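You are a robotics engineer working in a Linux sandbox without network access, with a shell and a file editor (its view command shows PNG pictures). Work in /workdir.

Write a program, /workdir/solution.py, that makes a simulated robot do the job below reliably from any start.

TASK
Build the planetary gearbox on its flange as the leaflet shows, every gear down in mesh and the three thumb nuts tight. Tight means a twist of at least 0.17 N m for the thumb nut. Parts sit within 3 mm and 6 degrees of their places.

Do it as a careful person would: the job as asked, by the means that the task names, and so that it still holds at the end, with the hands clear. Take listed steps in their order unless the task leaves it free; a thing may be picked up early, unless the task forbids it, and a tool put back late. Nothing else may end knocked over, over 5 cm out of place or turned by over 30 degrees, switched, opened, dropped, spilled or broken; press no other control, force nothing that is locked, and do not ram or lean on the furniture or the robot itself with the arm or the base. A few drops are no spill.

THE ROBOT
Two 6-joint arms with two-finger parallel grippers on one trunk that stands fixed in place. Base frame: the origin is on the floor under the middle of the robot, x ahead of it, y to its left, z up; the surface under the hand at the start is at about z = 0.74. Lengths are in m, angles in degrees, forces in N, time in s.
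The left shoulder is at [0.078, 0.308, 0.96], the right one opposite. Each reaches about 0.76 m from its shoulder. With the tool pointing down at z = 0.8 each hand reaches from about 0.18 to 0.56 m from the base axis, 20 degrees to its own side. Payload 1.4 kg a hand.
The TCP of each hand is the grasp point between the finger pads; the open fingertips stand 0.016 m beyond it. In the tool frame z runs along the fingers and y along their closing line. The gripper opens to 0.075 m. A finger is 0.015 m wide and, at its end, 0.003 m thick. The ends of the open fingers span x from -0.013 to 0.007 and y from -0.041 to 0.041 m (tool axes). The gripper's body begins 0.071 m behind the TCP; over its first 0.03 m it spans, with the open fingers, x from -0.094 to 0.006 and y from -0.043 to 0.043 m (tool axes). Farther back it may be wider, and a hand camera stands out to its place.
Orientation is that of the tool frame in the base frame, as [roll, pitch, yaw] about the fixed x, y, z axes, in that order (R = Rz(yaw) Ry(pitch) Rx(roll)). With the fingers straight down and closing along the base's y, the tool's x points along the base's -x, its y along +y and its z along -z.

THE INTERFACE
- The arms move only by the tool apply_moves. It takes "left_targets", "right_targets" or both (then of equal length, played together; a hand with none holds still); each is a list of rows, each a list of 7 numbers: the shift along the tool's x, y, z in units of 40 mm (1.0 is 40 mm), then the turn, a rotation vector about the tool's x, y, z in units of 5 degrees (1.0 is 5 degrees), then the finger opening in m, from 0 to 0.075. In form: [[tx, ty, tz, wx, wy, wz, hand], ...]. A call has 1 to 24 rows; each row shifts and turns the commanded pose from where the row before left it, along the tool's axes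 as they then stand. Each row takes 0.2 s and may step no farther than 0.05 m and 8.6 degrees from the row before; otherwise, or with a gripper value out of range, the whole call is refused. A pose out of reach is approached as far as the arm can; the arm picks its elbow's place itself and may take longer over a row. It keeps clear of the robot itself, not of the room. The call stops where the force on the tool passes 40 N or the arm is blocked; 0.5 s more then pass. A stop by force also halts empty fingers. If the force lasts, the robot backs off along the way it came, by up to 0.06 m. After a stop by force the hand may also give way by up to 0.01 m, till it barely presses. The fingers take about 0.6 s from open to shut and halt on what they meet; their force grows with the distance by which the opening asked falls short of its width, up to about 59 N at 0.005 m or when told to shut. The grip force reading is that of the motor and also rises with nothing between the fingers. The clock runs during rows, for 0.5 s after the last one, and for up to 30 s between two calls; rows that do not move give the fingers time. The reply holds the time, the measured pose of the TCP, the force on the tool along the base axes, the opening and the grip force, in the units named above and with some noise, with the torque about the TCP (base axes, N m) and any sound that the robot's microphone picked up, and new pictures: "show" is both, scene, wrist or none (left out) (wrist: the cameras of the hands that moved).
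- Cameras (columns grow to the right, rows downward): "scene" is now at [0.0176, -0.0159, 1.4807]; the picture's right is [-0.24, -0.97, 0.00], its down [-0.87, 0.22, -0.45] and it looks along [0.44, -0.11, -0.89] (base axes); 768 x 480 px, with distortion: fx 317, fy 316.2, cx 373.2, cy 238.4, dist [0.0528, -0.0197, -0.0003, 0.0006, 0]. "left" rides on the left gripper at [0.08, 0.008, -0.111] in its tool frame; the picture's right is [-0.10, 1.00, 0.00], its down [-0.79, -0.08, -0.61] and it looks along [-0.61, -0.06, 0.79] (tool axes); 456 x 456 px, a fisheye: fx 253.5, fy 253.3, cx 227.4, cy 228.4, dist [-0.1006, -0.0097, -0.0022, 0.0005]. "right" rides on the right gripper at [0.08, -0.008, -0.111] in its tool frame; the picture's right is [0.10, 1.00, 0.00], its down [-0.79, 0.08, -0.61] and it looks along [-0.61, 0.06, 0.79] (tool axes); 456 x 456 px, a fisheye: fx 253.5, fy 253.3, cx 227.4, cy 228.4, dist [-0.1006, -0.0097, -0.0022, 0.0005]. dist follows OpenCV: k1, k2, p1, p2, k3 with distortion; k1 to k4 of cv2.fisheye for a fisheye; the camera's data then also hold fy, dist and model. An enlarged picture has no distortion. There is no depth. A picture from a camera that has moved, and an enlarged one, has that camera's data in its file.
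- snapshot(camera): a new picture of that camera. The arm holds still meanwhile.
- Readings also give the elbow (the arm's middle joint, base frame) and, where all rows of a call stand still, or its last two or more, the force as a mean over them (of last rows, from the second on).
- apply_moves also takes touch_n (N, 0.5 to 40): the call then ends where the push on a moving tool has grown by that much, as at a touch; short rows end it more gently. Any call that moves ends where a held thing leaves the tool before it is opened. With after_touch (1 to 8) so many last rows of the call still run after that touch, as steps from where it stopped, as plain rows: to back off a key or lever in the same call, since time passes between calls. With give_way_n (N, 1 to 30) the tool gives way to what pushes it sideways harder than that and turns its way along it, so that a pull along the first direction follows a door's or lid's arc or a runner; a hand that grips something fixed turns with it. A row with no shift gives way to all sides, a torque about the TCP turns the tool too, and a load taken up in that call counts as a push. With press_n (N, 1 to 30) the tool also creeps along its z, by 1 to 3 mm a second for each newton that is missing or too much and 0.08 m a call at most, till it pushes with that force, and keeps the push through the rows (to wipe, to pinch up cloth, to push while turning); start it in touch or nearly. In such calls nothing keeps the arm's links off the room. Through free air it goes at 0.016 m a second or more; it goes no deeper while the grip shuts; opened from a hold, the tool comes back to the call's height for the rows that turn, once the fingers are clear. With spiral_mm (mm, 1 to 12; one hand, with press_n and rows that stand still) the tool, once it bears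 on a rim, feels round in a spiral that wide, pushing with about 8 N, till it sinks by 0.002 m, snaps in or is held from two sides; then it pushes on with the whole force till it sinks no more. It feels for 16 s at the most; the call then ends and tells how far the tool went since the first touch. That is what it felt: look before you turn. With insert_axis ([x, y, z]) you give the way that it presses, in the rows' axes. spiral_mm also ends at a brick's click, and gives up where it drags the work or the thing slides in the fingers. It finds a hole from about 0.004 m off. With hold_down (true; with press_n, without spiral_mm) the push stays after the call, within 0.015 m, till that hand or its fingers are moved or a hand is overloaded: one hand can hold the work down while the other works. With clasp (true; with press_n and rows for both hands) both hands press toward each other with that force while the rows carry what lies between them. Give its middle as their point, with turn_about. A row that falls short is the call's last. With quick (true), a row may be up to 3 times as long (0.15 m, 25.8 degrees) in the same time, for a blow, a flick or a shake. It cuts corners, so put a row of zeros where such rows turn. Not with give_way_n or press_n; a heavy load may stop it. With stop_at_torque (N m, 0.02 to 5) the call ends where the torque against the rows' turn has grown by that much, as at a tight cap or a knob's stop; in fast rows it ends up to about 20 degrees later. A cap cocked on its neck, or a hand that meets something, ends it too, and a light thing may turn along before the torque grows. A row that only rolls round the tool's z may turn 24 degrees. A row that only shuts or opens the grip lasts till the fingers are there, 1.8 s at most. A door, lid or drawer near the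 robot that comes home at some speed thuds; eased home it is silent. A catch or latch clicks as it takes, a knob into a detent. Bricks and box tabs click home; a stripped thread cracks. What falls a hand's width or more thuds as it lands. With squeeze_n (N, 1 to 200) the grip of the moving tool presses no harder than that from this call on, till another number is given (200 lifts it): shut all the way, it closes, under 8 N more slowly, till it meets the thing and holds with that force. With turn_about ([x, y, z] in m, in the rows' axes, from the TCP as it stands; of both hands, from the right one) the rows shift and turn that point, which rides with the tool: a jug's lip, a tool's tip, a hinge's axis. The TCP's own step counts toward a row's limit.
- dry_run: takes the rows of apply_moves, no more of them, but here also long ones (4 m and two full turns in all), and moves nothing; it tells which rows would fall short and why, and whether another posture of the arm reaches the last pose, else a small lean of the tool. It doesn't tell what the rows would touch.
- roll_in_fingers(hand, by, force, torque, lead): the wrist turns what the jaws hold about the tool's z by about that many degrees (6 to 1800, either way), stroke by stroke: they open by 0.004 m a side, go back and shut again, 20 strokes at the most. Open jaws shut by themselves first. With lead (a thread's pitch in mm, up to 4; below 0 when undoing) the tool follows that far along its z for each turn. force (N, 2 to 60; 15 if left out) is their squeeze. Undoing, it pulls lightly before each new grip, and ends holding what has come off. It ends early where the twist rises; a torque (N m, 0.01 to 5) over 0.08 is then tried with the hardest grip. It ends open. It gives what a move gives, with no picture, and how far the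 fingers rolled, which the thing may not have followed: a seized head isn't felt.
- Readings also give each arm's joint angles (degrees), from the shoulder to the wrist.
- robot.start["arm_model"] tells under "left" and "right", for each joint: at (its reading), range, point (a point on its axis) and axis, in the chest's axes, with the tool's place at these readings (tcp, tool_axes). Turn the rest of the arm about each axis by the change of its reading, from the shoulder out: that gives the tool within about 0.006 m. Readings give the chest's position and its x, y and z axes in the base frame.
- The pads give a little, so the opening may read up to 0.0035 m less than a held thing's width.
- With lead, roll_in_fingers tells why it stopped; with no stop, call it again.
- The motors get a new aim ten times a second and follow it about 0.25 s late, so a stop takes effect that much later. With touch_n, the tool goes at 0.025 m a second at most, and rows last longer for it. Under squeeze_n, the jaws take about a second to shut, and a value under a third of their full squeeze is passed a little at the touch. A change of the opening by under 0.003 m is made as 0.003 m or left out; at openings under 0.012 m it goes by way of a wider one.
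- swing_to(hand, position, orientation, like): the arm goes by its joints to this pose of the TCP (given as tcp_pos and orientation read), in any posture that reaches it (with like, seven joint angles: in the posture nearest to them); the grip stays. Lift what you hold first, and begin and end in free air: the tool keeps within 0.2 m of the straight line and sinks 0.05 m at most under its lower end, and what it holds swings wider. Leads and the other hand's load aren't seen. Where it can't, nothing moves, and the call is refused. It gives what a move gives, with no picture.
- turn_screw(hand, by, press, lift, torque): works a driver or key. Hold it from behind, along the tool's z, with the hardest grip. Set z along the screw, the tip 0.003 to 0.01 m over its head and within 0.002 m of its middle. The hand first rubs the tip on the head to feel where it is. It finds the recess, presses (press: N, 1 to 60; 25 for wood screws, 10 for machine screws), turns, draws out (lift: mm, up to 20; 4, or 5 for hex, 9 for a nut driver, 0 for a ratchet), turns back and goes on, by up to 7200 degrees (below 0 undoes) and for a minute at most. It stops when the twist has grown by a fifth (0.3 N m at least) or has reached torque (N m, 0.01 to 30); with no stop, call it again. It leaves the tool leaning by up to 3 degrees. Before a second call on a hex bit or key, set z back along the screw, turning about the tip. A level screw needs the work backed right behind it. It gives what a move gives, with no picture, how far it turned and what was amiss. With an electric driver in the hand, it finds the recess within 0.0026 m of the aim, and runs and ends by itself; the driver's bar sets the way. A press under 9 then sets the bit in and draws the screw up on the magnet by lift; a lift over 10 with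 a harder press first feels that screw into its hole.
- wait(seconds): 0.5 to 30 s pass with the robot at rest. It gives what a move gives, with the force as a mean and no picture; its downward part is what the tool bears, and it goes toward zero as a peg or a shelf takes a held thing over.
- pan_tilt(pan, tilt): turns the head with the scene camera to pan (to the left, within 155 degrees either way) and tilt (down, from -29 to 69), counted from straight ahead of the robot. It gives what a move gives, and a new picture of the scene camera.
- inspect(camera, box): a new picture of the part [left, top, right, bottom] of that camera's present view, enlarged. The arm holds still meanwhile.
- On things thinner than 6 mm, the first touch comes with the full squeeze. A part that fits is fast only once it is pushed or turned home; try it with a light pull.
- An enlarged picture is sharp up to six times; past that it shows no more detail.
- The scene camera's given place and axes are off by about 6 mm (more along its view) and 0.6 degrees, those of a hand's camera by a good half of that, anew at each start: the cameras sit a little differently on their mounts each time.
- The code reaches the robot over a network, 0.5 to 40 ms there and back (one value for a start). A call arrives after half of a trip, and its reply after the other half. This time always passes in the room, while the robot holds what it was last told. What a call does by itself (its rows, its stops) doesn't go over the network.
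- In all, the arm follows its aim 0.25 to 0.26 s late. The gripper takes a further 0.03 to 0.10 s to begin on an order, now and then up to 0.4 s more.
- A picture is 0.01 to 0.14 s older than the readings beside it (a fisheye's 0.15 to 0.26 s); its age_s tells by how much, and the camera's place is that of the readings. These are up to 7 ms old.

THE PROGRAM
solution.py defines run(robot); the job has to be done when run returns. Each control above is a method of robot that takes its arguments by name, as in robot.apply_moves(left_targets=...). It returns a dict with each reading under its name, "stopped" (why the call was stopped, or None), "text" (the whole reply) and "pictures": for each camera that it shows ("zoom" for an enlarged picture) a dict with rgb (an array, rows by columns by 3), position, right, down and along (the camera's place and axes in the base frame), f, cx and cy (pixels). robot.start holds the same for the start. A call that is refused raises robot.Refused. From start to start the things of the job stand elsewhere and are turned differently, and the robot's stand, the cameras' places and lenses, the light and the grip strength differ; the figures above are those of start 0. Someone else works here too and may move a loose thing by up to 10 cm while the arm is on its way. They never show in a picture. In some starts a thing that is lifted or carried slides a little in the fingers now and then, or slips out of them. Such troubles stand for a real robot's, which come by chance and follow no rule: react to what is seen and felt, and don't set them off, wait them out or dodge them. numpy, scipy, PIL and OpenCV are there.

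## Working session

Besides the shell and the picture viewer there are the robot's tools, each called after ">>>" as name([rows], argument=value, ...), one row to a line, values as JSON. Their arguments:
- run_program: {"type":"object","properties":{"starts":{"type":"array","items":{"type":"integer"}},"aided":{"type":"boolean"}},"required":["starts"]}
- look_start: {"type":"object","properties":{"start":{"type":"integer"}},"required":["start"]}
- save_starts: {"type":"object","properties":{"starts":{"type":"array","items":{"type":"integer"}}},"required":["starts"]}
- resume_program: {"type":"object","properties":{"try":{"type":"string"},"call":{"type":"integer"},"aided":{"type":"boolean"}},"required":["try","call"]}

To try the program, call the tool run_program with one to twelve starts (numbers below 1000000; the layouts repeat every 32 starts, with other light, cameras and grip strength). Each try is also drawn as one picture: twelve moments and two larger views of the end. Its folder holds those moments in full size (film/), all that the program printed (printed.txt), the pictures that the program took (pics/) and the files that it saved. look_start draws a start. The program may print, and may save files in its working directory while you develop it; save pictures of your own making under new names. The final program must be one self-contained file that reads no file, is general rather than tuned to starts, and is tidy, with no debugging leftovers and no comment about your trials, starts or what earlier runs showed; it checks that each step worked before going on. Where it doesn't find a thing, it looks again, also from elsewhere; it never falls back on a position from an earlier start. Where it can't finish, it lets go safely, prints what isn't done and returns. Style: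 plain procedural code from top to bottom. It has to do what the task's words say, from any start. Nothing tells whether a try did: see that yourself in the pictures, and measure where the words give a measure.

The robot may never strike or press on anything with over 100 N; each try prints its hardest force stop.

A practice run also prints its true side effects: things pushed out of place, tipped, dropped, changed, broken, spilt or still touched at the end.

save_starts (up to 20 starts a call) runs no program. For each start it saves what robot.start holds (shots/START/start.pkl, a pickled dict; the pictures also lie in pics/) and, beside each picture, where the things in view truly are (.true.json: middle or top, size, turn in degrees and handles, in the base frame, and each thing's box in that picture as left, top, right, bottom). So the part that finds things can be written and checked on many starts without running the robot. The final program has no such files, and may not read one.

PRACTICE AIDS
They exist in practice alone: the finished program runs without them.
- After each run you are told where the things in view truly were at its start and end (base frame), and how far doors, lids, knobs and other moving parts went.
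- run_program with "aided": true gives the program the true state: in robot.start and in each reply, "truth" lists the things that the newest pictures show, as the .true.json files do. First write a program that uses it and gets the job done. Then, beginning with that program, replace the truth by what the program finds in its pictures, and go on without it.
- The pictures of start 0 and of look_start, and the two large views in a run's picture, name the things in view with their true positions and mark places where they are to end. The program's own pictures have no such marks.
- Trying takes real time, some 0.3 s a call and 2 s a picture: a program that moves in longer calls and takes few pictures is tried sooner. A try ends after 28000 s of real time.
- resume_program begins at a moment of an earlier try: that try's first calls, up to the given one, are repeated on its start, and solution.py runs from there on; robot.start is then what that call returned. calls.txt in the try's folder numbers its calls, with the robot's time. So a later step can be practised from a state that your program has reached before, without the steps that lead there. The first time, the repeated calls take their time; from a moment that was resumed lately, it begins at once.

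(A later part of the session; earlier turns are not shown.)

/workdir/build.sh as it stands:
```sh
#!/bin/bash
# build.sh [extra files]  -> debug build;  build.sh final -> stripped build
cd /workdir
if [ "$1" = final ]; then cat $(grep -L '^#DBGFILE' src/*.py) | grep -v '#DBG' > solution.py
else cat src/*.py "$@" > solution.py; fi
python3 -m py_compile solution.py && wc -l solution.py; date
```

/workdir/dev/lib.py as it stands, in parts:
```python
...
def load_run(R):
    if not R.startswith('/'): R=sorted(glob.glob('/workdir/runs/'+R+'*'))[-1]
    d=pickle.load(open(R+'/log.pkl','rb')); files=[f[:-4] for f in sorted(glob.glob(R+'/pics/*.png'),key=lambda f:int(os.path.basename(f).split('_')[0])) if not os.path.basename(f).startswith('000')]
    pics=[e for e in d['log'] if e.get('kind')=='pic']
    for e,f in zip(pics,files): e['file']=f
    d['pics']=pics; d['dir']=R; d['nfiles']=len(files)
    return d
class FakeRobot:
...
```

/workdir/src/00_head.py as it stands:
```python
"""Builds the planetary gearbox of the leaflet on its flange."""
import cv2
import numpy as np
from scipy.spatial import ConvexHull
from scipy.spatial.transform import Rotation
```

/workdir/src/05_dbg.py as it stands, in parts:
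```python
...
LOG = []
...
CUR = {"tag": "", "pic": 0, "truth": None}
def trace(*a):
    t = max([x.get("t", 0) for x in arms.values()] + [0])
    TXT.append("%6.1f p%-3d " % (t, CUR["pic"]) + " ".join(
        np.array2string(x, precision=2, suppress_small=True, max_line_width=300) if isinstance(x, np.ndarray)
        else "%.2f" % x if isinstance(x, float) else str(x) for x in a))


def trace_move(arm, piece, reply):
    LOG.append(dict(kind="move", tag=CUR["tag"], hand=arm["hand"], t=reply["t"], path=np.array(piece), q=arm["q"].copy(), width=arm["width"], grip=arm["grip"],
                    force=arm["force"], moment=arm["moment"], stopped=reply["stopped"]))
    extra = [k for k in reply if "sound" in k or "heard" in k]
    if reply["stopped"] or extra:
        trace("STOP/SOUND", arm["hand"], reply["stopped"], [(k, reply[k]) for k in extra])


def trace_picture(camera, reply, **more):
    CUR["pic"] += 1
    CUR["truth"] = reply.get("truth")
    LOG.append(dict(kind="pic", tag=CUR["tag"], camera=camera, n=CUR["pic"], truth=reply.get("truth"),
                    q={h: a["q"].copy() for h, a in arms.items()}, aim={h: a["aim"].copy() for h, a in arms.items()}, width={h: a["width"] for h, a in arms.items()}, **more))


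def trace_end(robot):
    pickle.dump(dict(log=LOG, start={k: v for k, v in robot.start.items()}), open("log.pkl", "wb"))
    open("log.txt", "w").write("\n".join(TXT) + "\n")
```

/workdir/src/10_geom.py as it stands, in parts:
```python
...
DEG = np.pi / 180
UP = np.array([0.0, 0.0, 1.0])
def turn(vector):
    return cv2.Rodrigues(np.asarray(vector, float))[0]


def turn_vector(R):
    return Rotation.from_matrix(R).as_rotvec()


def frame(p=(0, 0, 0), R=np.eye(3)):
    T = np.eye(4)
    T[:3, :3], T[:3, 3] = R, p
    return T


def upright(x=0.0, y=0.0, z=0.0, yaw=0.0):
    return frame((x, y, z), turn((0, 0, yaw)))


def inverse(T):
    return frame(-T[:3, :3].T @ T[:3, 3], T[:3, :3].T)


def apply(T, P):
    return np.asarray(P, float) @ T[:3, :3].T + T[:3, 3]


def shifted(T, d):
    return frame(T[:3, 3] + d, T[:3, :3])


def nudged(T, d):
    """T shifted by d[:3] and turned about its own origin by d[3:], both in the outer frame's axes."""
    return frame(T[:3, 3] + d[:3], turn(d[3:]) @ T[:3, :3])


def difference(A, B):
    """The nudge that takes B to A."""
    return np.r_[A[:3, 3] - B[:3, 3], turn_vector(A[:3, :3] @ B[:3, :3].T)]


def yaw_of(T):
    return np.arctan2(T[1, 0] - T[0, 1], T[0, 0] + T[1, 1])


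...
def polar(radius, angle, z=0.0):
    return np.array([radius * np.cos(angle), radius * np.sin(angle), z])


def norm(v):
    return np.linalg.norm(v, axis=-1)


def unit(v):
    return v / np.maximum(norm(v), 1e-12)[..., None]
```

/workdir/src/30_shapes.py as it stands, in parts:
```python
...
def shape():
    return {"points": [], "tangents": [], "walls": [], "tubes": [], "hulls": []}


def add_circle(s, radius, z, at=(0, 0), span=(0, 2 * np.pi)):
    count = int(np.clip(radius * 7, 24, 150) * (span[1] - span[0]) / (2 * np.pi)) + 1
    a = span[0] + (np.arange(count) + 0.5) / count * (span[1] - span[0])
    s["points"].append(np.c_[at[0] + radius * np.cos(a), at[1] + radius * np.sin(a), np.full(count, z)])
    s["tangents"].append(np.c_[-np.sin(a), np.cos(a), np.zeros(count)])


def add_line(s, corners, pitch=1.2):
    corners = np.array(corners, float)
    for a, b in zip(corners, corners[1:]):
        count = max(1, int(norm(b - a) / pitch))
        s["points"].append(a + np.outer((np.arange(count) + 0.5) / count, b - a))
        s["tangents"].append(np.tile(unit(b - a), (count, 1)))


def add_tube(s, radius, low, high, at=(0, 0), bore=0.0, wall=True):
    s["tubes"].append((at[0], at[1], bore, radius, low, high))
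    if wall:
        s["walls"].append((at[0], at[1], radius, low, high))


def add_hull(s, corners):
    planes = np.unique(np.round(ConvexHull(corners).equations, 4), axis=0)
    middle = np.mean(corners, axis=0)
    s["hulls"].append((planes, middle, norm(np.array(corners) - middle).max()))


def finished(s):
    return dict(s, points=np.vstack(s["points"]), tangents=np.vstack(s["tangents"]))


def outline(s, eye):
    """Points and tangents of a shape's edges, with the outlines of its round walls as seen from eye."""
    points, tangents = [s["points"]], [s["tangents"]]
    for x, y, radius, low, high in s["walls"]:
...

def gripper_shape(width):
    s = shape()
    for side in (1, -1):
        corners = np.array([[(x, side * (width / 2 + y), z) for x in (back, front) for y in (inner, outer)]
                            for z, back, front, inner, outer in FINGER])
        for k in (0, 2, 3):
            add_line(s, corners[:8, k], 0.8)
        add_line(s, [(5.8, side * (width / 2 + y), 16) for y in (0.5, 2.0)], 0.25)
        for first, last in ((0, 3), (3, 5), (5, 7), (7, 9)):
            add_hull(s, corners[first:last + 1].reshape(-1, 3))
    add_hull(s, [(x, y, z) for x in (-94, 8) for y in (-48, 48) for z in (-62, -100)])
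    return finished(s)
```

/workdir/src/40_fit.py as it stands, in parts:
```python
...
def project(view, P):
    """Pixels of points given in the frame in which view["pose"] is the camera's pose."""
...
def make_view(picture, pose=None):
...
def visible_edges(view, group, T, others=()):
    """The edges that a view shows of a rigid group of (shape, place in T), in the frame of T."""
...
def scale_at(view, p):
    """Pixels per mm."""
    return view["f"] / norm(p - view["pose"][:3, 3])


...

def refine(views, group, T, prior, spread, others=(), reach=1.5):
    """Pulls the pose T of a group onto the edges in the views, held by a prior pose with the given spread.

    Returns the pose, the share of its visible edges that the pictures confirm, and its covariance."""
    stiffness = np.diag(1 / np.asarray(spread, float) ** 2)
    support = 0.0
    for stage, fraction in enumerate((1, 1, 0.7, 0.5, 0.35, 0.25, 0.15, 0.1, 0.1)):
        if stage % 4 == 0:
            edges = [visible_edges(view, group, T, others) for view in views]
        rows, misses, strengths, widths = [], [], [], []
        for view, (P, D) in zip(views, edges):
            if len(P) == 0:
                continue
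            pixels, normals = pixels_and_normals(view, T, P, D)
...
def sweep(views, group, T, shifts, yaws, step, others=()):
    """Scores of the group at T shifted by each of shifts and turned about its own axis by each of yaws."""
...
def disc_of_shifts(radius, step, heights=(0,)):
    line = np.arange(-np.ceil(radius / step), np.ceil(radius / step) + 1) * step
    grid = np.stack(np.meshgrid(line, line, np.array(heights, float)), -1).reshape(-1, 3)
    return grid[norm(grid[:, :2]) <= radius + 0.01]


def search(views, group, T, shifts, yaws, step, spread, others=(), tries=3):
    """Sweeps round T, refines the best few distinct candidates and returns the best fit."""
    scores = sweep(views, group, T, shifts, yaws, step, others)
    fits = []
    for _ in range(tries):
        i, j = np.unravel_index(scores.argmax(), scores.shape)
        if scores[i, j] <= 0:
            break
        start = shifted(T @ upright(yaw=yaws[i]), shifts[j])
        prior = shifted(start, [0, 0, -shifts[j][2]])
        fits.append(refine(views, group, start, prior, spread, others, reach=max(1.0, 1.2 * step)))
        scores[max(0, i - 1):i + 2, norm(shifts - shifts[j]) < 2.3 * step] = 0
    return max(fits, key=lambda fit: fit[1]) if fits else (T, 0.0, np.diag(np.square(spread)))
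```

```bash
cd /workdir
cat > src/20_arm.py <<'E'


# ---------------------------------------------------------------- the arms: where they are

HANDS = ("left", "right")
JOINTS = [0, 1, 3, 4, 5, 6]
POINTING_DOWN = np.diag([-1.0, 1.0, -1.0])
OPEN = 75.0
TABLE = 740.0
# The share of a motor's lag behind its aim by which the link in turn lags behind the motor's reading.
GIVE = np.array([0.3, 0.05, 0.04, 0.09, 0.14, 0.12])
# How far an aim must lead each joint to overcome its friction, upward and downward.
PLAY = np.array([[0.55, 1.15, 1.2, 0.6, 0.68, 0.78], [-0.45, -1.85, -0.95, -0.95, -0.66, -0.76]]) * DEG
# What each arm learns from its pictures: six joint offsets, five sags, a shift of its foot, and a landmark's x, y, yaw.
USUAL_ERRORS = np.r_[np.zeros(6), np.array([0.2, 0.9, 0.2, 1.4, 1.2]) * DEG, np.zeros(6)]
ERROR_SPREAD = np.r_[np.array([1.2, 1.5, 1.5, 2, 2, 2, 0.4, 0.5, 0.5, 0.7, 0.7]) * DEG, 8, 8, 1.5, 3, 3, 5 * DEG]
arms = {}


def set_up_arm(robot, hand):
    start = robot.start
    model = start["arm_model"][hand]
    chest = np.array(start["chest position"]) * 1000
    tool = frame(np.array(model["tcp"]) * 1000 + chest, Rotation.from_matrix(np.array(model["tool_axes"]).T).as_matrix())
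    arm = {"hand": hand, "side": 1 if hand == "left" else -1, "robot": robot, "tool": tool, "sent": tool,
           "at": np.array(model["at"])[JOINTS] * DEG, "limits": np.array(model["range"])[JOINTS] * DEG,
           "points": np.array(model["point"])[JOINTS] * 1000 + chest, "axes": unit(np.array(model["axis"])[JOINTS]),
           "grip": OPEN, "lens": make_view(start["pictures"][hand]), "play": PLAY.copy(), "held": None,
           "errors": USUAL_ERRORS.copy(), "doubt": np.diag(ERROR_SPREAD ** 2), "landmark": None}
    arm["aim"] = arm["at"].copy()
    arm["mount"] = arm["given mount"] = inverse(tool) @ arm["lens"]["given"]
    arms[hand] = arm
    take_readings(arm, start)


def chain(arm, q):
    """The tool's pose at the joint angles q, with each joint's point and axis."""
    R, p, points, axes = np.eye(3), np.zeros(3), [], []
    for point, axis, angle in zip(arm["points"], arm["axes"], q - arm["at"]):
        points.append(R @ point + p)
        axes.append(R @ axis)
        R = R @ turn(axis * angle)
        p = points[-1] - R @ point
    return frame(p, R) @ arm["tool"], np.array(points), np.array(axes)


def read_pose(arm, q):
    return chain(arm, q)[0]


def jacobian(arm, q, p=None):
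    """How a frame at p (the TCP if left out) that rides with the tool moves with each joint."""
    T, points, axes = chain(arm, q)
    return np.vstack([np.cross(axes, (T[:3, 3] if p is None else p) - points).T, axes.T])


def error_terms(arm, q):
    """How each offset and each sag bends the joints at q."""
    T, points, axes = chain(arm, q)
    hand, loaded = apply(T, [-30, 0, -110]), [1, 1, 2, 3, 4]
    terms = np.eye(6, 11)
    terms[loaded, range(6, 11)] = np.cross(np.array([hand, points[2], hand, hand, hand]) - points[loaded], axes[loaded])[:, 2] / 300
    return terms


def true_pose(arm, q):
    return shifted(read_pose(arm, q + error_terms(arm, q) @ arm["errors"][:11]), arm["errors"][11:14])


def tool_now(arm):
    return true_pose(arm, arm["now"])


def joints_for(arm, T, q):
    """Joint readings near q at which the tool truly is at T, or None where it can't get there with room to spare."""
    scale = np.array([1, 1, 1, 200, 200, 200.0])
    for _ in range(25):
        miss = difference(T, true_pose(arm, q)) * scale
        if norm(miss) < 0.03:
            return q if within_limits(arm, q) else None
        J = jacobian(arm, q) * scale[:, None]
        step = np.linalg.solve(J.T @ J + 20 * np.eye(6), J.T @ miss)
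        q = q + step * min(1, 0.5 / np.abs(step).max())
    return None


def within_limits(arm, q, spare=2.5 * DEG):
    return bool((q > arm["limits"][:, 0] + spare).all() and (q < arm["limits"][:, 1] - spare).all() and q[2] > 12 * DEG + spare)


def take_readings(arm, reply, picture=None):
    hand = arm["hand"]
    q = np.array(reply[hand + "_joint angles"])[JOINTS] * DEG
    T = frame(np.array(reply[hand + "_tcp_pos"]) * 1000,
              Rotation.from_euler("xyz", reply[hand + "_orientation"], degrees=True).as_matrix())
    weight = np.array([10, 10, 10, 2000, 2000, 2000.0])
    if picture is not None:
        T, weight[3:] = picture @ inverse(arm["given mount"]), 8000
    J = np.vstack([jacobian(arm, q) * weight[:, None], 2000 * np.eye(6)])
    arm["q"] = q + np.linalg.lstsq(J, np.r_[difference(T, read_pose(arm, q)) * weight, np.zeros(6)], rcond=None)[0]
    arm["now"] = arm["q"] - GIVE * (arm["aim"] - arm["q"]).clip(-6 * DEG, 6 * DEG)
    arm["width"] = reply[hand + "_width"] * 1000
    arm["squeeze"] = reply[hand + "_finger_force"]  #DBG
    arm["force"] = np.array(reply.get(hand + "_mean force", reply[hand + "_wrist_force"]))  #DBG
    arm["moment"] = np.array(reply[hand + "_moment"])  #DBG
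    arm["t"] = reply["t"]  #DBG


def tool_pose(p, yaw, lean=0.0):
    """The tool pointing down at p, its camera looking toward yaw, its tips swung forward by lean."""
    return frame(p, turn((0, 0, yaw)) @ turn((0, -lean, 0)) @ POINTING_DOWN)


def bearing(arm, p):
    return np.arctan2(p[1] - arm["points"][0][1], p[0] - arm["points"][0][0])


def distance_from(arm, p):
    return norm(p[..., :2] - arm["points"][0][:2])


def out_from(arm, radius, angle, z):
    return arm["points"][0] * [1, 1, 0] + polar(radius, angle, z)


# ---------------------------------------------------------------- the arms: moving them against their friction

def send(arm, aims, grip=None, **options):
    """Plays joint aims as rows. Returns why the robot stopped, or None."""
    arm["grip"] = arm["grip"] if grip is None else float(np.clip(grip, 0, OPEN))
    path = [arm["aim"]]
    for q in aims:
        d, last = difference(read_pose(arm, q), read_pose(arm, path[-1])), path[-1]
        count = int(max(norm(d[:3]) / 45, norm(d[3:]) / (8 * DEG))) + 1
        path += [last + (q - last) * k / count for k in range(1, count + 1)]
    for first in range(1, len(path), 24):
        rows, piece = [], path[first:first + 24]
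        for q in piece:
            T = read_pose(arm, q)
            step = inverse(arm["sent"]) @ T
            rows.append([*map(float, step[:3, 3] / 40), *map(float, turn_vector(step[:3, :3]) / (5 * DEG)), arm["grip"] / 1000])
            arm["sent"] = T
        reply = arm["robot"].apply_moves(**{arm["hand"] + "_targets": rows}, **options)
        arm["aim"] = piece[-1].copy()
        take_readings(arm, reply)
        trace_move(arm, piece, reply)  #DBG
        if reply["stopped"]:
            regain_aim(arm)
            return reply["stopped"]
    return None


def regain_aim(arm):
    """After a call that moved the aim by itself, sets it to where the arm stands."""
    arm["aim"] = arm["q"].copy()
    arm["sent"] = read_pose(arm, arm["aim"])
    angles = Rotation.from_matrix(arm["sent"][:3, :3]).as_euler("xyz", degrees=True)
    reply = arm["robot"].swing_to(hand=arm["hand"], position=(arm["sent"][:3, 3] / 1000).tolist(), orientation=angles.tolist(),
                                  like=np.insert(arm["aim"] / DEG, 2, 0).tolist())
    take_readings(arm, reply)


def resting_aim(arm, q):
    return q + arm["play"].mean(0)


def leading_aim(arm, q, way):
    return q + np.where(way > 0, arm["play"][0], np.where(way < 0, arm["play"][1], arm["play"].mean(0)))


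def relax(arm, rows=2, grip=None):
    """Sets the aim to the middle of each joint's play, where the joints neither creep nor push."""
    return send(arm, [resting_aim(arm, arm["now"])] * rows, grip)


def drive(arm, path, grip=None, hold=2, free=True):
    """Follows a path of joint angles, with the aim leading each joint by its play. In free air it learns that play."""
    marks, way, ways = arm["now"].copy(), np.zeros(6), []
    for q in path:
        moved = np.where(way * (q - marks) > 0, way, np.sign(q - marks) * (np.abs(q - marks) > 0.15 * DEG))
        marks, way = np.where(moved != 0, q, marks), np.where(moved != 0, moved, way)
        ways.append(way)
    begin = arm["now"]
    aims = [leading_aim(arm, q, w) for q, w in zip(path, ways[1:] + ways[-1:])]
    stopped = send(arm, [leading_aim(arm, begin, 0.0 * way) / 2 + leading_aim(arm, begin, ways[0]) / 2] + aims + aims[-1:] * hold, grip)
    if free and hold and not stopped:
        recent = (path[-1] - ([begin] + path)[-min(4, len(path) + 1)]) * way > 0.5 * DEG
        for joint in np.flatnonzero(recent):
            side = int(way[joint] < 0)
            lag = np.clip(arm["aim"][joint] - arm["now"][joint], *np.sort(PLAY[side, joint] * np.array([0.3, 2.0])))
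            arm["play"][side, joint] += 0.3 * (lag - arm["play"][side, joint])
    return stopped


def eased(count):
    """Shares of a way that begins and ends gently, for about so many full steps."""
    speeds = np.minimum(np.minimum(np.arange(1, count + 3), np.arange(count + 2, 0, -1)), 3.0)
    return np.cumsum(speeds) / speeds.sum()


def straight_path(arm, A, B, q, step=12.0):
    """Joint angles that take the tool straight from A to B, or None."""
    d, path = difference(B, A), []
    for share in eased(int(max(norm(d[:3]) / step, norm(d[3:]) / (5 * DEG)))):
        q = joints_for(arm, nudged(A, d * share), q)
        if q is None:
            return None
        path.append(q)
    return path


def joint_path(arm, a, b):
    d = difference(read_pose(arm, b), read_pose(arm, a))
    count = max(norm(d[:3]) / 35, norm(d[3:]) / (6.5 * DEG), np.abs(b - a).max() / (8 * DEG))
    return [a + (b - a) * share for share in eased(int(count))]


def go_straight(arm, T, step=12.0, grip=None, hold=2, free=True):
    """Returns whether the tool could go the whole way."""
    path = straight_path(arm, tool_now(arm), T, arm["now"], step)
    return path is not None and not drive(arm, path, grip, hold, free)


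SMALL_STEP_NOISE = np.array([0.1, 0.28, 0.28, 0.1, 0.06, 0.06]) * DEG
CHOICES = [np.array([k >> j & 1 for j in range(6)], bool) for k in range(64)]


def trim_joints(arm, change):
    """Small changes are made by a short kick of the aim, larger ones by a step."""
    kick = (np.abs(change) < 0.45 * DEG) & (SMALL_STEP_NOISE < 0.2 * DEG)
    rest = resting_aim(arm, arm["now"] + change)
    step = leading_aim(arm, arm["now"] + change, change)
    kicked = rest + np.sign(change) * np.array([0.85, 0, 0, 1.1, 0.95, 1.05]) * DEG + change * 1.9
    steps = [np.where(kick, rest, step)] * (0 if (kick | (change == 0)).all() else 3)
    stopped = send(arm, steps + [np.where(kick, kicked, step), rest, rest])
    return stopped


def settle(arm, T, point, allowed, spare=()):
    """Trims the joints till a point of the tool is where T puts it, within the allowed shifts and turns.

    What the spare joints would have to do for that is left undone. Returns the miss in units of the allowed."""
    for attempt in range(12):
        here, there = tool_now(arm) @ frame(point), T @ frame(point)
        miss = difference(there, here) / allowed
        J = jacobian(arm, arm["now"], here[:3, 3]) / allowed[:, None]
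        options = []
        for chosen in CHOICES:
            if chosen[list(spare)].all():
                change = np.zeros(6)
                change[chosen] = np.linalg.lstsq(J[:, chosen], miss, rcond=None)[0]
                left = norm(miss - J @ change)
                change[list(spare)] = 0
                noise = (SMALL_STEP_NOISE + 0.12 * np.abs(change).clip(0, DEG)) * (change != 0)
                if not spare:
                    left = norm(miss - J @ change)
                else:
                    away = np.eye(6) - J[:, spare] @ np.linalg.pinv(J[:, spare])
                    noise = noise * norm((away @ J).T) / norm(J.T)
                options.append((left ** 2 + norm(noise * norm(J.T)) ** 2, left, change))
        left, change = options[0][1], min(options, key=lambda option: option[0])[2]
        if left < 1 or not change.any() or attempt == 11:
            trace("settled", attempt, float(left), miss * allowed / SC)  #DBG
            return left
        before = arm["now"]  #DBG
        trim_joints(arm, change)
        LOG.append(dict(kind="trim", want=change, got=arm["now"] - before, hand=arm["hand"], tag=CUR["tag"]))  #DBG
E
cat >> src/05_dbg.py <<'E'


SC = np.array([1, 1, 1, np.pi / 180, np.pi / 180, np.pi / 180])
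E
python3 - <<'E'
import re
s=open('/workdir/src/05_dbg.py').read()
s=s.replace('''aim={h: a["aim"].copy() for h, a in arms.items()},''','''aim={h: a["aim"].copy() for h, a in arms.items()}, errors={h: a["errors"].copy() for h, a in arms.items()}, mount={h: a["mount"] for h, a in arms.items()}, tool={h: tool_now(a) for h, a in arms.items()},''')
open('/workdir/src/05_dbg.py','w').write(s)
E
cat > src/35_parts.py <<'E'


# ---------------------------------------------------------------- the parts, each in a frame at the middle of its underside

THIRDS = np.array([0, 120, 240]) * DEG
STUD_RADIUS, STUD_TOP, PIN_RADIUS = 49.0, 103.0, 24.0


def add_disc(s, radius, low, high, bore=0.0):
    add_tube(s, radius, low, high, bore=bore)
    add_circle(s, radius, low)
    add_circle(s, radius, high)


def add_pin(s, radius, low, high, chamfer, at=(0, 0)):
    add_tube(s, radius, low, high - 1.3 * chamfer, at)
    add_tube(s, radius - chamfer, high - 1.3 * chamfer, high, at, wall=False)
    add_circle(s, radius - chamfer, high, at)
    add_circle(s, radius, low, at)


def add_gear(s, high, bore=0.0):
    """Twelve teeth with pointed ends."""
    add_tube(s, 9.5, 0, high, bore=bore, wall=False)
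    s["bulk"].append((0, 0, 13.5, 0, high))
    flank = [(9.2, -1.65), (11, -1.65), (13.5, -0.4), (13.5, 0.4), (11, 1.65), (9.2, 1.65)]
    end = [(9.2, -0.8), (12.8, 0), (9.2, 0.8)]
    for a in np.arange(12) * 30 * DEG:
        T = upright(yaw=a)
        add_hull(s, apply(T, [(x, y, z) for x, y in flank for z in (2, high - 2)] + [(x, y, z) for x, y in end for z in (0, high)]))
        add_line(s, apply(T, [(9.7, -0.95, high), (13.35, 0, high), (9.7, 0.95, high)]))
        add_line(s, apply(T, [(13.5, 0, 3), (13.5, 0, high - 3)]), 4.0)
        add_circle(s, 9.5, high, span=(a + 7 * DEG, a + 23 * DEG))


def add_lugged_wall(s, high, solid):
    s["walls"].append((0, 0, 44, 0, high))
    s["bulk"].append((0, 0, 44, 0, high))
    for a in THIRDS:
        at, T = polar(STUD_RADIUS, a), upright(yaw=a)
        for z in (0, high):
            add_circle(s, 8, z, at, (a - 80 * DEG, a + 80 * DEG))
            add_circle(s, 44, z, span=(a + 11.8 * DEG, a + 108.2 * DEG))
            for side in (1, -1):
                add_line(s, apply(T, [(50.4, side * 7.88, z), (43.1, side * 9, z)]))
        add_circle(s, 2.82, high, at)
        s["bulk"].append((at[0], at[1], 8.5, 0, high))
        if solid:
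            add_tube(s, 8, 0, high, at, bore=2.8)
            add_hull(s, apply(T, [(x, side * y, z) for x, y in ((43.1, 9), (46.2, 8)) for side in (1, -1) for z in (0, high)]))


def part_shape(kind):
    s = shape()
    if kind == "flange":
        add_disc(s, 60, 0, 20, bore=14.9)
        add_tube(s, 15, 0, 9.8, bore=10, wall=False)
        for radius, z in ((15.15, 20), (14.85, 9.8), (10, 9.8)):
            add_circle(s, radius, z)
        for a in THIRDS:
            add_pin(s, 2.45, 20, STUD_TOP, 1.0, polar(STUD_RADIUS, a))
    if kind == "bush":
        add_disc(s, 19, 9.6, 17.6, bore=8.3)
        add_tube(s, 14.6, 0, 9.6, bore=8.3)
        add_circle(s, 9.55, 17.6)
        add_circle(s, 14.6, 0.8)
    if kind in ("blue", "orange"):
        low = 22 if kind == "blue" else 16
        add_disc(s, 28.95, low, low + 8)
        for a in THIRDS:
            add_pin(s, 4, low + 8, low + 24, 1.45, polar(PIN_RADIUS, a))
        add_tube(s, 7.9, 0, low) if kind == "blue" else add_gear(s, low)
    if kind == "ring":
        add_lugged_wall(s, 26, True)
        add_tube(s, 44, 0, 26, bore=38.4, wall=False)
        add_tube(s, 43, 14, 24, bore=35.5, wall=False)
        s["bulk"].append((0, 0, 34.5, 14, 26))
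        for a in np.arange(36) * 10 * DEG:
            add_line(s, apply(upright(yaw=a), [(38.2, -0.8, 26), (34.8, 0, 26), (38.2, 0.8, 26)]), 1.4)
            add_circle(s, 38.35, 26, span=(a + 2.5 * DEG, a + 7.5 * DEG))
    if kind == "cover":
        add_lugged_wall(s, 15, False)
        add_disc(s, 13, 15, 27, bore=5.4)
        add_circle(s, 5.44, 27)
    if kind == "planet":
        add_gear(s, 18, 4.1)
        add_circle(s, 5.08, 18)
        add_circle(s, 4.1, 17.05)
    if kind == "red":
        add_gear(s, 18)
        add_pin(s, 4.9, 18, 48, 1.6)
    if kind == "nut":
        add_disc(s, 11.8, 3.8, 12.8, bore=2.8)
        add_tube(s, 7.45, 0, 3.8)
        add_circle(s, 2.8, 12.8)
        add_circle(s, 7.45, 0)
    if kind == "holder":
        corners = np.array([polar(20 * 2 ** 0.5, a * DEG) for a in range(45, 406, 90)])
        for scale, z in ((1, 0), (1, 27), (0.4, 27)):
            add_line(s, corners * scale + z * UP)
        for corner in corners[:4]:
            add_line(s, [corner, corner + 27 * UP])
            s["bulk"].append((corner[0] * 0.7, corner[1] * 0.7, 8, 0, 27))
        add_hull(s, np.vstack([corners, corners + 27 * UP]))
        s["bulk"].append((0, 0, 20, 0, 27))
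    return finished(s)
E
python3 - <<'E'
s=open('/workdir/src/30_shapes.py').read()
s=s.replace('"tubes": [], "hulls": []}','"tubes": [], "hulls": [], "bulk": []}')
s=s.replace('''        s["walls"].append((at[0], at[1], radius, low, high))

''','''        s["walls"].append((at[0], at[1], radius, low, high))
        s["bulk"].append((at[0], at[1], radius, low, high))

''')
s=s.replace('''def finished(s):
    return dict(s, points=np.vstack(s["points"]), tangents=np.vstack(s["tangents"]))
''','''def finished(s):
    """Joins the edges up, and spreads points over the bulk's walls for keeping clear of it."""
    skin = [[x, y, 0] + polar(radius, a, z) for x, y, radius, low, high in s["bulk"]
            for a in np.linspace(0, 2 * np.pi, max(6, int(radius * 1.5)), endpoint=False)
            for z in np.linspace(low, high, int((high - low) / 6) + 2)]
    return dict(s, points=np.vstack(s["points"]), tangents=np.vstack(s["tangents"]), skin=np.array(skin))
''')
open('/workdir/src/30_shapes.py','w').write(s)
s=open('/workdir/src/40_fit.py').read()
s=s.replace('''    stiffness = np.diag(1 / np.asarray(spread, float) ** 2)
''','''    stiffness = np.linalg.inv(covariance(spread))
''').replace("np.diag(np.square(spread)))","covariance(spread))")
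s=s.replace('''def refine(views''','''def covariance(spread):
    return spread if np.ndim(spread) == 2 else np.diag(np.square(spread, dtype=float))


def refine(views''')
open('/workdir/src/40_fit.py','w').write(s)
E
cat >> src/35_parts.py <<'E'


COUNT = {"flange": 1, "bush": 1, "blue": 1, "orange": 1, "ring": 2, "planet": 6, "red": 1, "cover": 1, "nut": 3, "holder": 1}
# The turn after which a part looks the same again; round ones have none.
PERIOD = {"flange": 120, "blue": 120, "orange": 120, "ring": 120, "cover": 120, "planet": 30, "red": 30, "holder": 90}
SHAPES = {kind: part_shape(kind) for kind in COUNT}
SIZE = {kind: norm(s["skin"][:, :2]).max() for kind, s in SHAPES.items()}
HEIGHT = {kind: s["skin"][:, 2].max() for kind, s in SHAPES.items()}
things = []


def add_thing(kind, T):
    things.append({"kind": kind, "T": T, "where": "table"})
    return things[-1]


def the(kind, where=None):
    return [thing for thing in things if thing["kind"] == kind and where in (None, thing["where"])]


def stack():
    return [thing for thing in things if thing["where"] == "stack"]


def middle_of(thing):
    return apply(thing["T"], UP * HEIGHT[thing["kind"]] / 2)


def group_of(thing):
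    """A thing's shape, or for the flange those of all that is built on it, each with its place in the thing's frame."""
    members = [thing] + (stack() if thing["kind"] == "flange" else [])
    return [(SHAPES[member["kind"]], inverse(thing["T"]) @ member["T"]) for member in members]


def move_thing(thing, T):
    for member in stack() if thing["kind"] == "flange" else []:
        member["T"] = T @ inverse(thing["T"]) @ member["T"]
    thing["T"] = T


def neighbours(thing):
    """The shapes and poses of what may hide a thing."""
    return [(SHAPES[other["kind"]], other["T"]) for other in things
            if other is not thing and other["where"] != "hand" and norm(other["T"][:2, 3] - thing["T"][:2, 3]) < 130
            and not (thing["kind"] == "flange" and other["where"] == "stack")]
E
cat > src/50_look.py <<'E'


# ---------------------------------------------------------------- looking with a hand's camera

def zoom_box(view, p, half, least):
    rows, columns = view["image"].shape[:2]
    size = np.array([columns, rows])
    reach = size / rows * np.clip(half * scale_at(view, p), least, rows / 2 - 1)
    middle = np.clip(project(view, p), reach, size - reach)
    return [int(round(x)) for x in (*(middle - reach), *(middle + reach))]


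def look(arm, p, half):
    """An enlarged picture of what lies within half of the point p."""
    hand = arm["hand"]
    box = zoom_box(dict(arm["lens"], pose=tool_now(arm) @ arm["mount"]), p, half, 38)
    reply = arm["robot"].inspect(camera=hand, box=box)
    view = make_view(reply["pictures"]["zoom"])
    take_readings(arm, reply, view["given"])
    trace_picture(hand, reply)  #DBG
    view["number"] = CUR["pic"]  #DBG
    return posed(arm, view)


def posed(arm, view):
    """Sets a view's pose, and what of the hand is in its way, from the arm as it stands."""
    tool = tool_now(arm)
    view["pose"] = tool @ arm["mount"]
    view["blockers"] = [(gripper_shape(round(arm["width"])), tool, 0.9)]
    if arm["held"]:
        view["blockers"].append((SHAPES[arm["held"]["kind"]], tool @ arm["hold"], 0.9))
    return view


def calibrate_mount(arm):
    """Finds how the camera sits on the hand from the outline of the fingers at two openings."""
    views, groups = [], []
    for opening in (60, 25):
        relax(arm, 6, opening)
        views.append(dict(look(arm, apply(tool_now(arm), [-8, 0, -6]), opening / 2 + 24), pose=arm["given mount"], blockers=[]))
        groups.append([(gripper_shape(arm["width"]), np.eye(4))])
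    shifts = np.stack(np.meshgrid(*[np.arange(-9, 9.1, 1.0)] * 3), -1).reshape(-1, 3)
    scores = sum(sweep([view], group, np.eye(4), shifts, [0], 1.5)[0] for view, group in zip(views, groups))
    T, prior = frame(shifts[scores.argmax()]), np.eye(4)
    loose = np.array([4, 4, 4, 0.3 * DEG, 0.3 * DEG, 0.3 * DEG])
    for _ in range(2):
        first, first_support, spread = refine(views[:1], groups[0], T, prior, loose)
        T, support, _ = refine(views[1:], groups[1], first, first, spread)
    trace("mount", arm["hand"], difference(T, np.eye(4)) / SC, first_support, support)  #DBG
    arm["mount"] = inverse(T) @ arm["given mount"]
    return min(first_support, support) > 0.5


def expected_spread(arm, T):
    """How the fit of the landmark at T depends on the arm's errors, and the covariance that it is expected to have."""
    J = jacobian(arm, arm["now"], T[:3, 3])
    H = np.c_[-J @ error_terms(arm, arm["now"]), -np.eye(6)[:, :3], np.eye(6)[:, [0, 1, 5]]]
    unmodelled = J @ np.diag(np.square(np.array([0.1, 0.05, 0.05, 0.08, 0.08, 0.1]) * DEG)) @ J.T
    return H, H @ arm["doubt"] @ H.T + unmodelled + covariance([0.25, 0.25, 0.25, 0.1 * DEG, 0.1 * DEG, 0.1 * DEG])


def set_landmark(arm, thing, shift, yaw):
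    arm["landmark"] = thing
    arm["doubt"][14:], arm["doubt"][:, 14:] = 0, 0
    arm["doubt"][14:, 14:] = covariance([shift, shift, yaw])


def fit_landmark(arm, view, radius):
    """Finds the landmark, which stands on the table, in a view within radius of where it is thought to be."""
    thing = arm["landmark"]
    T, spread = thing["T"], expected_spread(arm, thing["T"])[1]
    step = 2.0 if radius > 6 else 1.2
    sway = 2.5 * np.sqrt(spread[2, 2])
    heights = np.linspace(-sway, sway, 2 * int(sway / 3.5) + 1) if sway > 3.5 else [0]
    turning = min(2.5 * np.sqrt(spread[5, 5]), PERIOD.get(thing["kind"], 0) / 2 * DEG)
    yaws = np.linspace(-turning, turning, 2 * int(turning * min(SIZE[thing["kind"]], 49) / step * 1.3) + 1) if turning > 2 * DEG else [0]
    shifts = disc_of_shifts(radius, step, heights)
    loose = spread + covariance([radius / 2, radius / 2, 0, 0, 0, turning / 2])
    T, support, _ = search([view], group_of(thing), T, shifts, yaws, step, loose, neighbours(thing))
    return T, support


def locate(arm, thing, radius=8.0, view=None):
    """Measures a thing on the table in a picture, and from it the arm's own errors. Returns the view, or None."""
    if arm["landmark"] is not thing:
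        set_landmark(arm, thing, 3.0, 5 * DEG)
    radius = max(radius, 2.5 * np.sqrt(np.trace(expected_spread(arm, thing["T"])[1][:2, :2])))
    view = view or look(arm, middle_of(thing), max(SIZE[thing["kind"]], HEIGHT[thing["kind"]] * 0.6) + radius)
    T, support = fit_landmark(arm, view, radius)
    if thing["kind"] not in PERIOD:
        T = T @ upright(yaw=yaw_of(inverse(T) @ thing["T"]))
    H, spread = expected_spread(arm, thing["T"])
    miss = difference(T, thing["T"])
    surprise = miss @ np.linalg.solve(spread, miss)
    trace("locate", arm["hand"], thing["kind"], "sup", support, "miss", miss / SC, "surprise", float(surprise), "radius", float(radius))  #DBG
    trace_fit(view, group_of(thing), T, neighbours(thing), support)  #DBG
    if support < LEAST_SUPPORT.get(thing["kind"], 0.55):
        return None
    if surprise > 30:
        move_thing(thing, nudged(thing["T"], miss * [1, 1, 0, 0, 0, 1]))
        set_landmark(arm, thing, 10.0, 10 * DEG)
        H, spread = expected_spread(arm, thing["T"])
    T, support, after = refine([view], group_of(thing), T, thing["T"], spread, neighbours(thing), reach=0.8)
    gain = arm["doubt"] @ H.T @ np.linalg.inv(spread)
    change = gain @ difference(T, thing["T"])
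    arm["doubt"] += covariance(0.01 * ERROR_SPREAD) - gain @ (spread - after) @ gain.T
    arm["errors"][:14] += change[:14]
    move_thing(thing, nudged(thing["T"], np.array([change[14], change[15], 0, 0, 0, change[16]])))
    before = view["pose"]
    view["seen at"] = posed(arm, view)["pose"] @ inverse(before) @ T
    trace("   left", difference(view["seen at"], thing["T"]) / SC, "T", thing["T"][:2, 3], yaw_of(thing["T"]) / DEG)  #DBG
    return view


LEAST_SUPPORT = {"cover": 0.4}
E
python3 - <<'E'
s=open('/workdir/src/30_shapes.py').read()
s=s.replace("def gripper_shape(width):","@functools.lru_cache(maxsize=None)\ndef gripper_shape(width):")
open('/workdir/src/30_shapes.py','w').write(s)
s=open('/workdir/src/00_head.py').read()
s=s.replace("import cv2","import functools\n\nimport cv2")
open('/workdir/src/00_head.py','w').write(s)
E
cat >> src/05_dbg.py <<'E'


def trace_fit(view, group, T, others, support, note=""):
    P, D = visible_edges(view, group, T, others)
    kinds = lambda items: [([k for k, v in SHAPES.items() if v is s] + [None])[0] for s, *_ in items]
    LOG.append(dict(kind="fit", tag=CUR["tag"], n=view.get("number"), pixels=project(view, apply(T, P)).astype(np.float32), support=support, note=note, T=T, pose=view["pose"],
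                    group=list(zip(kinds(group), [p for _, p in group])), others=list(zip(kinds(others), [p for _, p in others])),
                    blockers=list(zip(kinds(view["blockers"]), [b[1] for b in view["blockers"]]))))
E
cat > dev/e6.py <<'E'
KEY={'gearbox flange':'flange','bronze bush':'bush','blue output carrier':'blue','orange sun carrier':'orange','ring gear':'ring','planet gear':'planet','red sun gear':'red','gearbox cover':'cover','thumb nut':'nut','carrier holder':'holder'}
def truth_things(tr):
    for t in tr:
        k=KEY[t['name']]; add_thing(k,upright(t['centre'][0]*1000+5,t['centre'][1]*1000-4,740,(t['yaw']+(15 if k=='red' else 90))*DEG))
def swing(arm,T,grip=None):
    q=joints_for(arm,T,arm['now'])
    if q is None: return False
    drive(arm,joint_path(arm,arm['now'],q),grip); relax(arm); return True
def park(a):
    swing(a,tool_pose(out_from(a,230,a['side']*10*DEG,990),a['side']*10*DEG)); swing(a,tool_pose(out_from(a,240,a['side']*65*DEG,990),a['side']*65*DEG))
def run(robot):
    for h in HANDS: set_up_arm(robot,h)
    rng=np.random.default_rng(1)
    try:
        for h in HANDS: park(arms[h])
        CUR['tag']='scene'
        r=robot.pan_tilt(pan=0,tilt=58); trace_picture('scene',r); v=make_view(r['pictures']['scene'])
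        truth_things(r['truth'])
        for x in (350,610):
            for y in (390,0,-390):
                r=robot.inspect(camera='scene',box=zoom_box(v,np.array([x,y,740.]),165,40)); trace_picture('scene',r)
        fl=the('flange')[0]
        for h in HANDS:
            a=arms[h]; s=a['side']; CUR['tag']='mount'
            swing(a,tool_pose(out_from(a,330,0,930),0)); calibrate_mount(a); CUR['tag']='cal'
            c=middle_of(fl); b=bearing(a,c); d=distance_from(a,c)
            for yaw,lean,z,back in ((0,10,905,60),(0,35,900,60),(35,15,900,70),(65,0,890,70),(0,0,890,80),(-35,15,900,70),(-65,0,890,70),(0,20,930,90)):
                for extra in range(0,300,20):
                    p=c-polar(back,b+yaw*DEG)-polar(extra,b); p[2]=z
                    T=tool_pose(p,b+yaw*DEG,lean*DEG)
                    if joints_for(a,T,a['now']) is not None: break
                u=project(dict(a['lens'],pose=T@a['mount']),c); trace('view',yaw,lean,extra,u)
                if norm(u-228)>190: continue
                swing(a,T,75); locate(a,fl); trace('    err',a['errors'][:11]/DEG,a['errors'][11:14])
            CUR['tag']='settle'
            for k in range(10):
                T=tool_pose(out_from(a,rng.uniform(330,420),-s*rng.uniform(0,.6),rng.uniform(865,880)),-s*.3+rng.uniform(-1,1),rng.uniform(0,.2))
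                if norm(T[:2,3]-c[:2])<110 or not swing(a,shifted(T,[0,0,25])): continue
                go_straight(a,T,6); relax(a); trace('arrive',difference(T,tool_now(a))/SC)
                settle(a,T,[0,0,16],np.array([1.5,1.5,1,1,1,2])*SC)
                settle(a,shifted(T,[1,1,-4]),[0,0,16],np.array([.4,.4,.4,.6,.6,.5])*SC,[1])
            trace('play',a['play']/DEG)
            CUR['tag']='regain'; q=a['now']; regain_aim(a); trace('regain',(a['now']-q)/DEG); go_straight(a,shifted(tool_now(a),[10,10,30])); trace('lag',(a['aim']-a['now'])/DEG)
            park(a)
    except Exception: trace(traceback.format_exc()); print(traceback.format_exc())
    finally: trace_end(robot)
E
./build.sh dev/e6.py; python3 - <<'E'
exec(open('/workdir/dev/lib.py').read())
print({k:(round(SIZE[k],1),HEIGHT[k],len(SHAPES[k]['skin']),len(SHAPES[k]['points'])) for k in COUNT})
d=load_run('007_start3'); set_up_arm(FakeRobot(d['start']),'left'); a=arms['left']
import time; t=time.time(); print(joints_for(a,tool_pose([400,100,800],0),a['now'])/DEG, time.time()-t)
E
```

```text
1009 solution.py
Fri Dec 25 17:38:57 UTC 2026
{'flange': (np.float64(60.0), np.float64(101.7), 720, 734), 'bush': (np.float64(19.0), np.float64(17.6), 147, 438), 'blue': (np.float64(29.0), np.float64(44.115), 256, 464), 'orange': (np.float64(29.0), np.float64(38.115), 281, 596), 'ring': (np.float64(57.5), np.float64(26.0), 1032, 795), 'planet': (np.float64(13.5), np.float64(18.0), 100, 209), 'red': (np.float64(13.5), np.float64(45.92), 142, 204), 'cover': (np.float64(57.5), np.float64(27.0), 484, 766), 'nut': (np.float64(11.8), np.float64(12.8), 73, 244), 'holder': (np.float64(27.6), np.float64(27.0), 468, 404)}
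[27.5  43.67 84.49 50.93 89.97 27.49] 0.002000570297241211
```

```bash
cd /workdir && python3 - <<'E'
s=open('/workdir/src/35_parts.py').read()
s=s.replace('''    add_circle(s, radius, low, at)

''','''    add_circle(s, radius, low, at)
    s["bulk"].append((at[0], at[1], radius - chamfer, high - 1, high))

''')
open('/workdir/src/35_parts.py','w').write(s)
E
./build.sh dev/e6.py
```

```text
1010 solution.py
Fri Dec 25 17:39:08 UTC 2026
```

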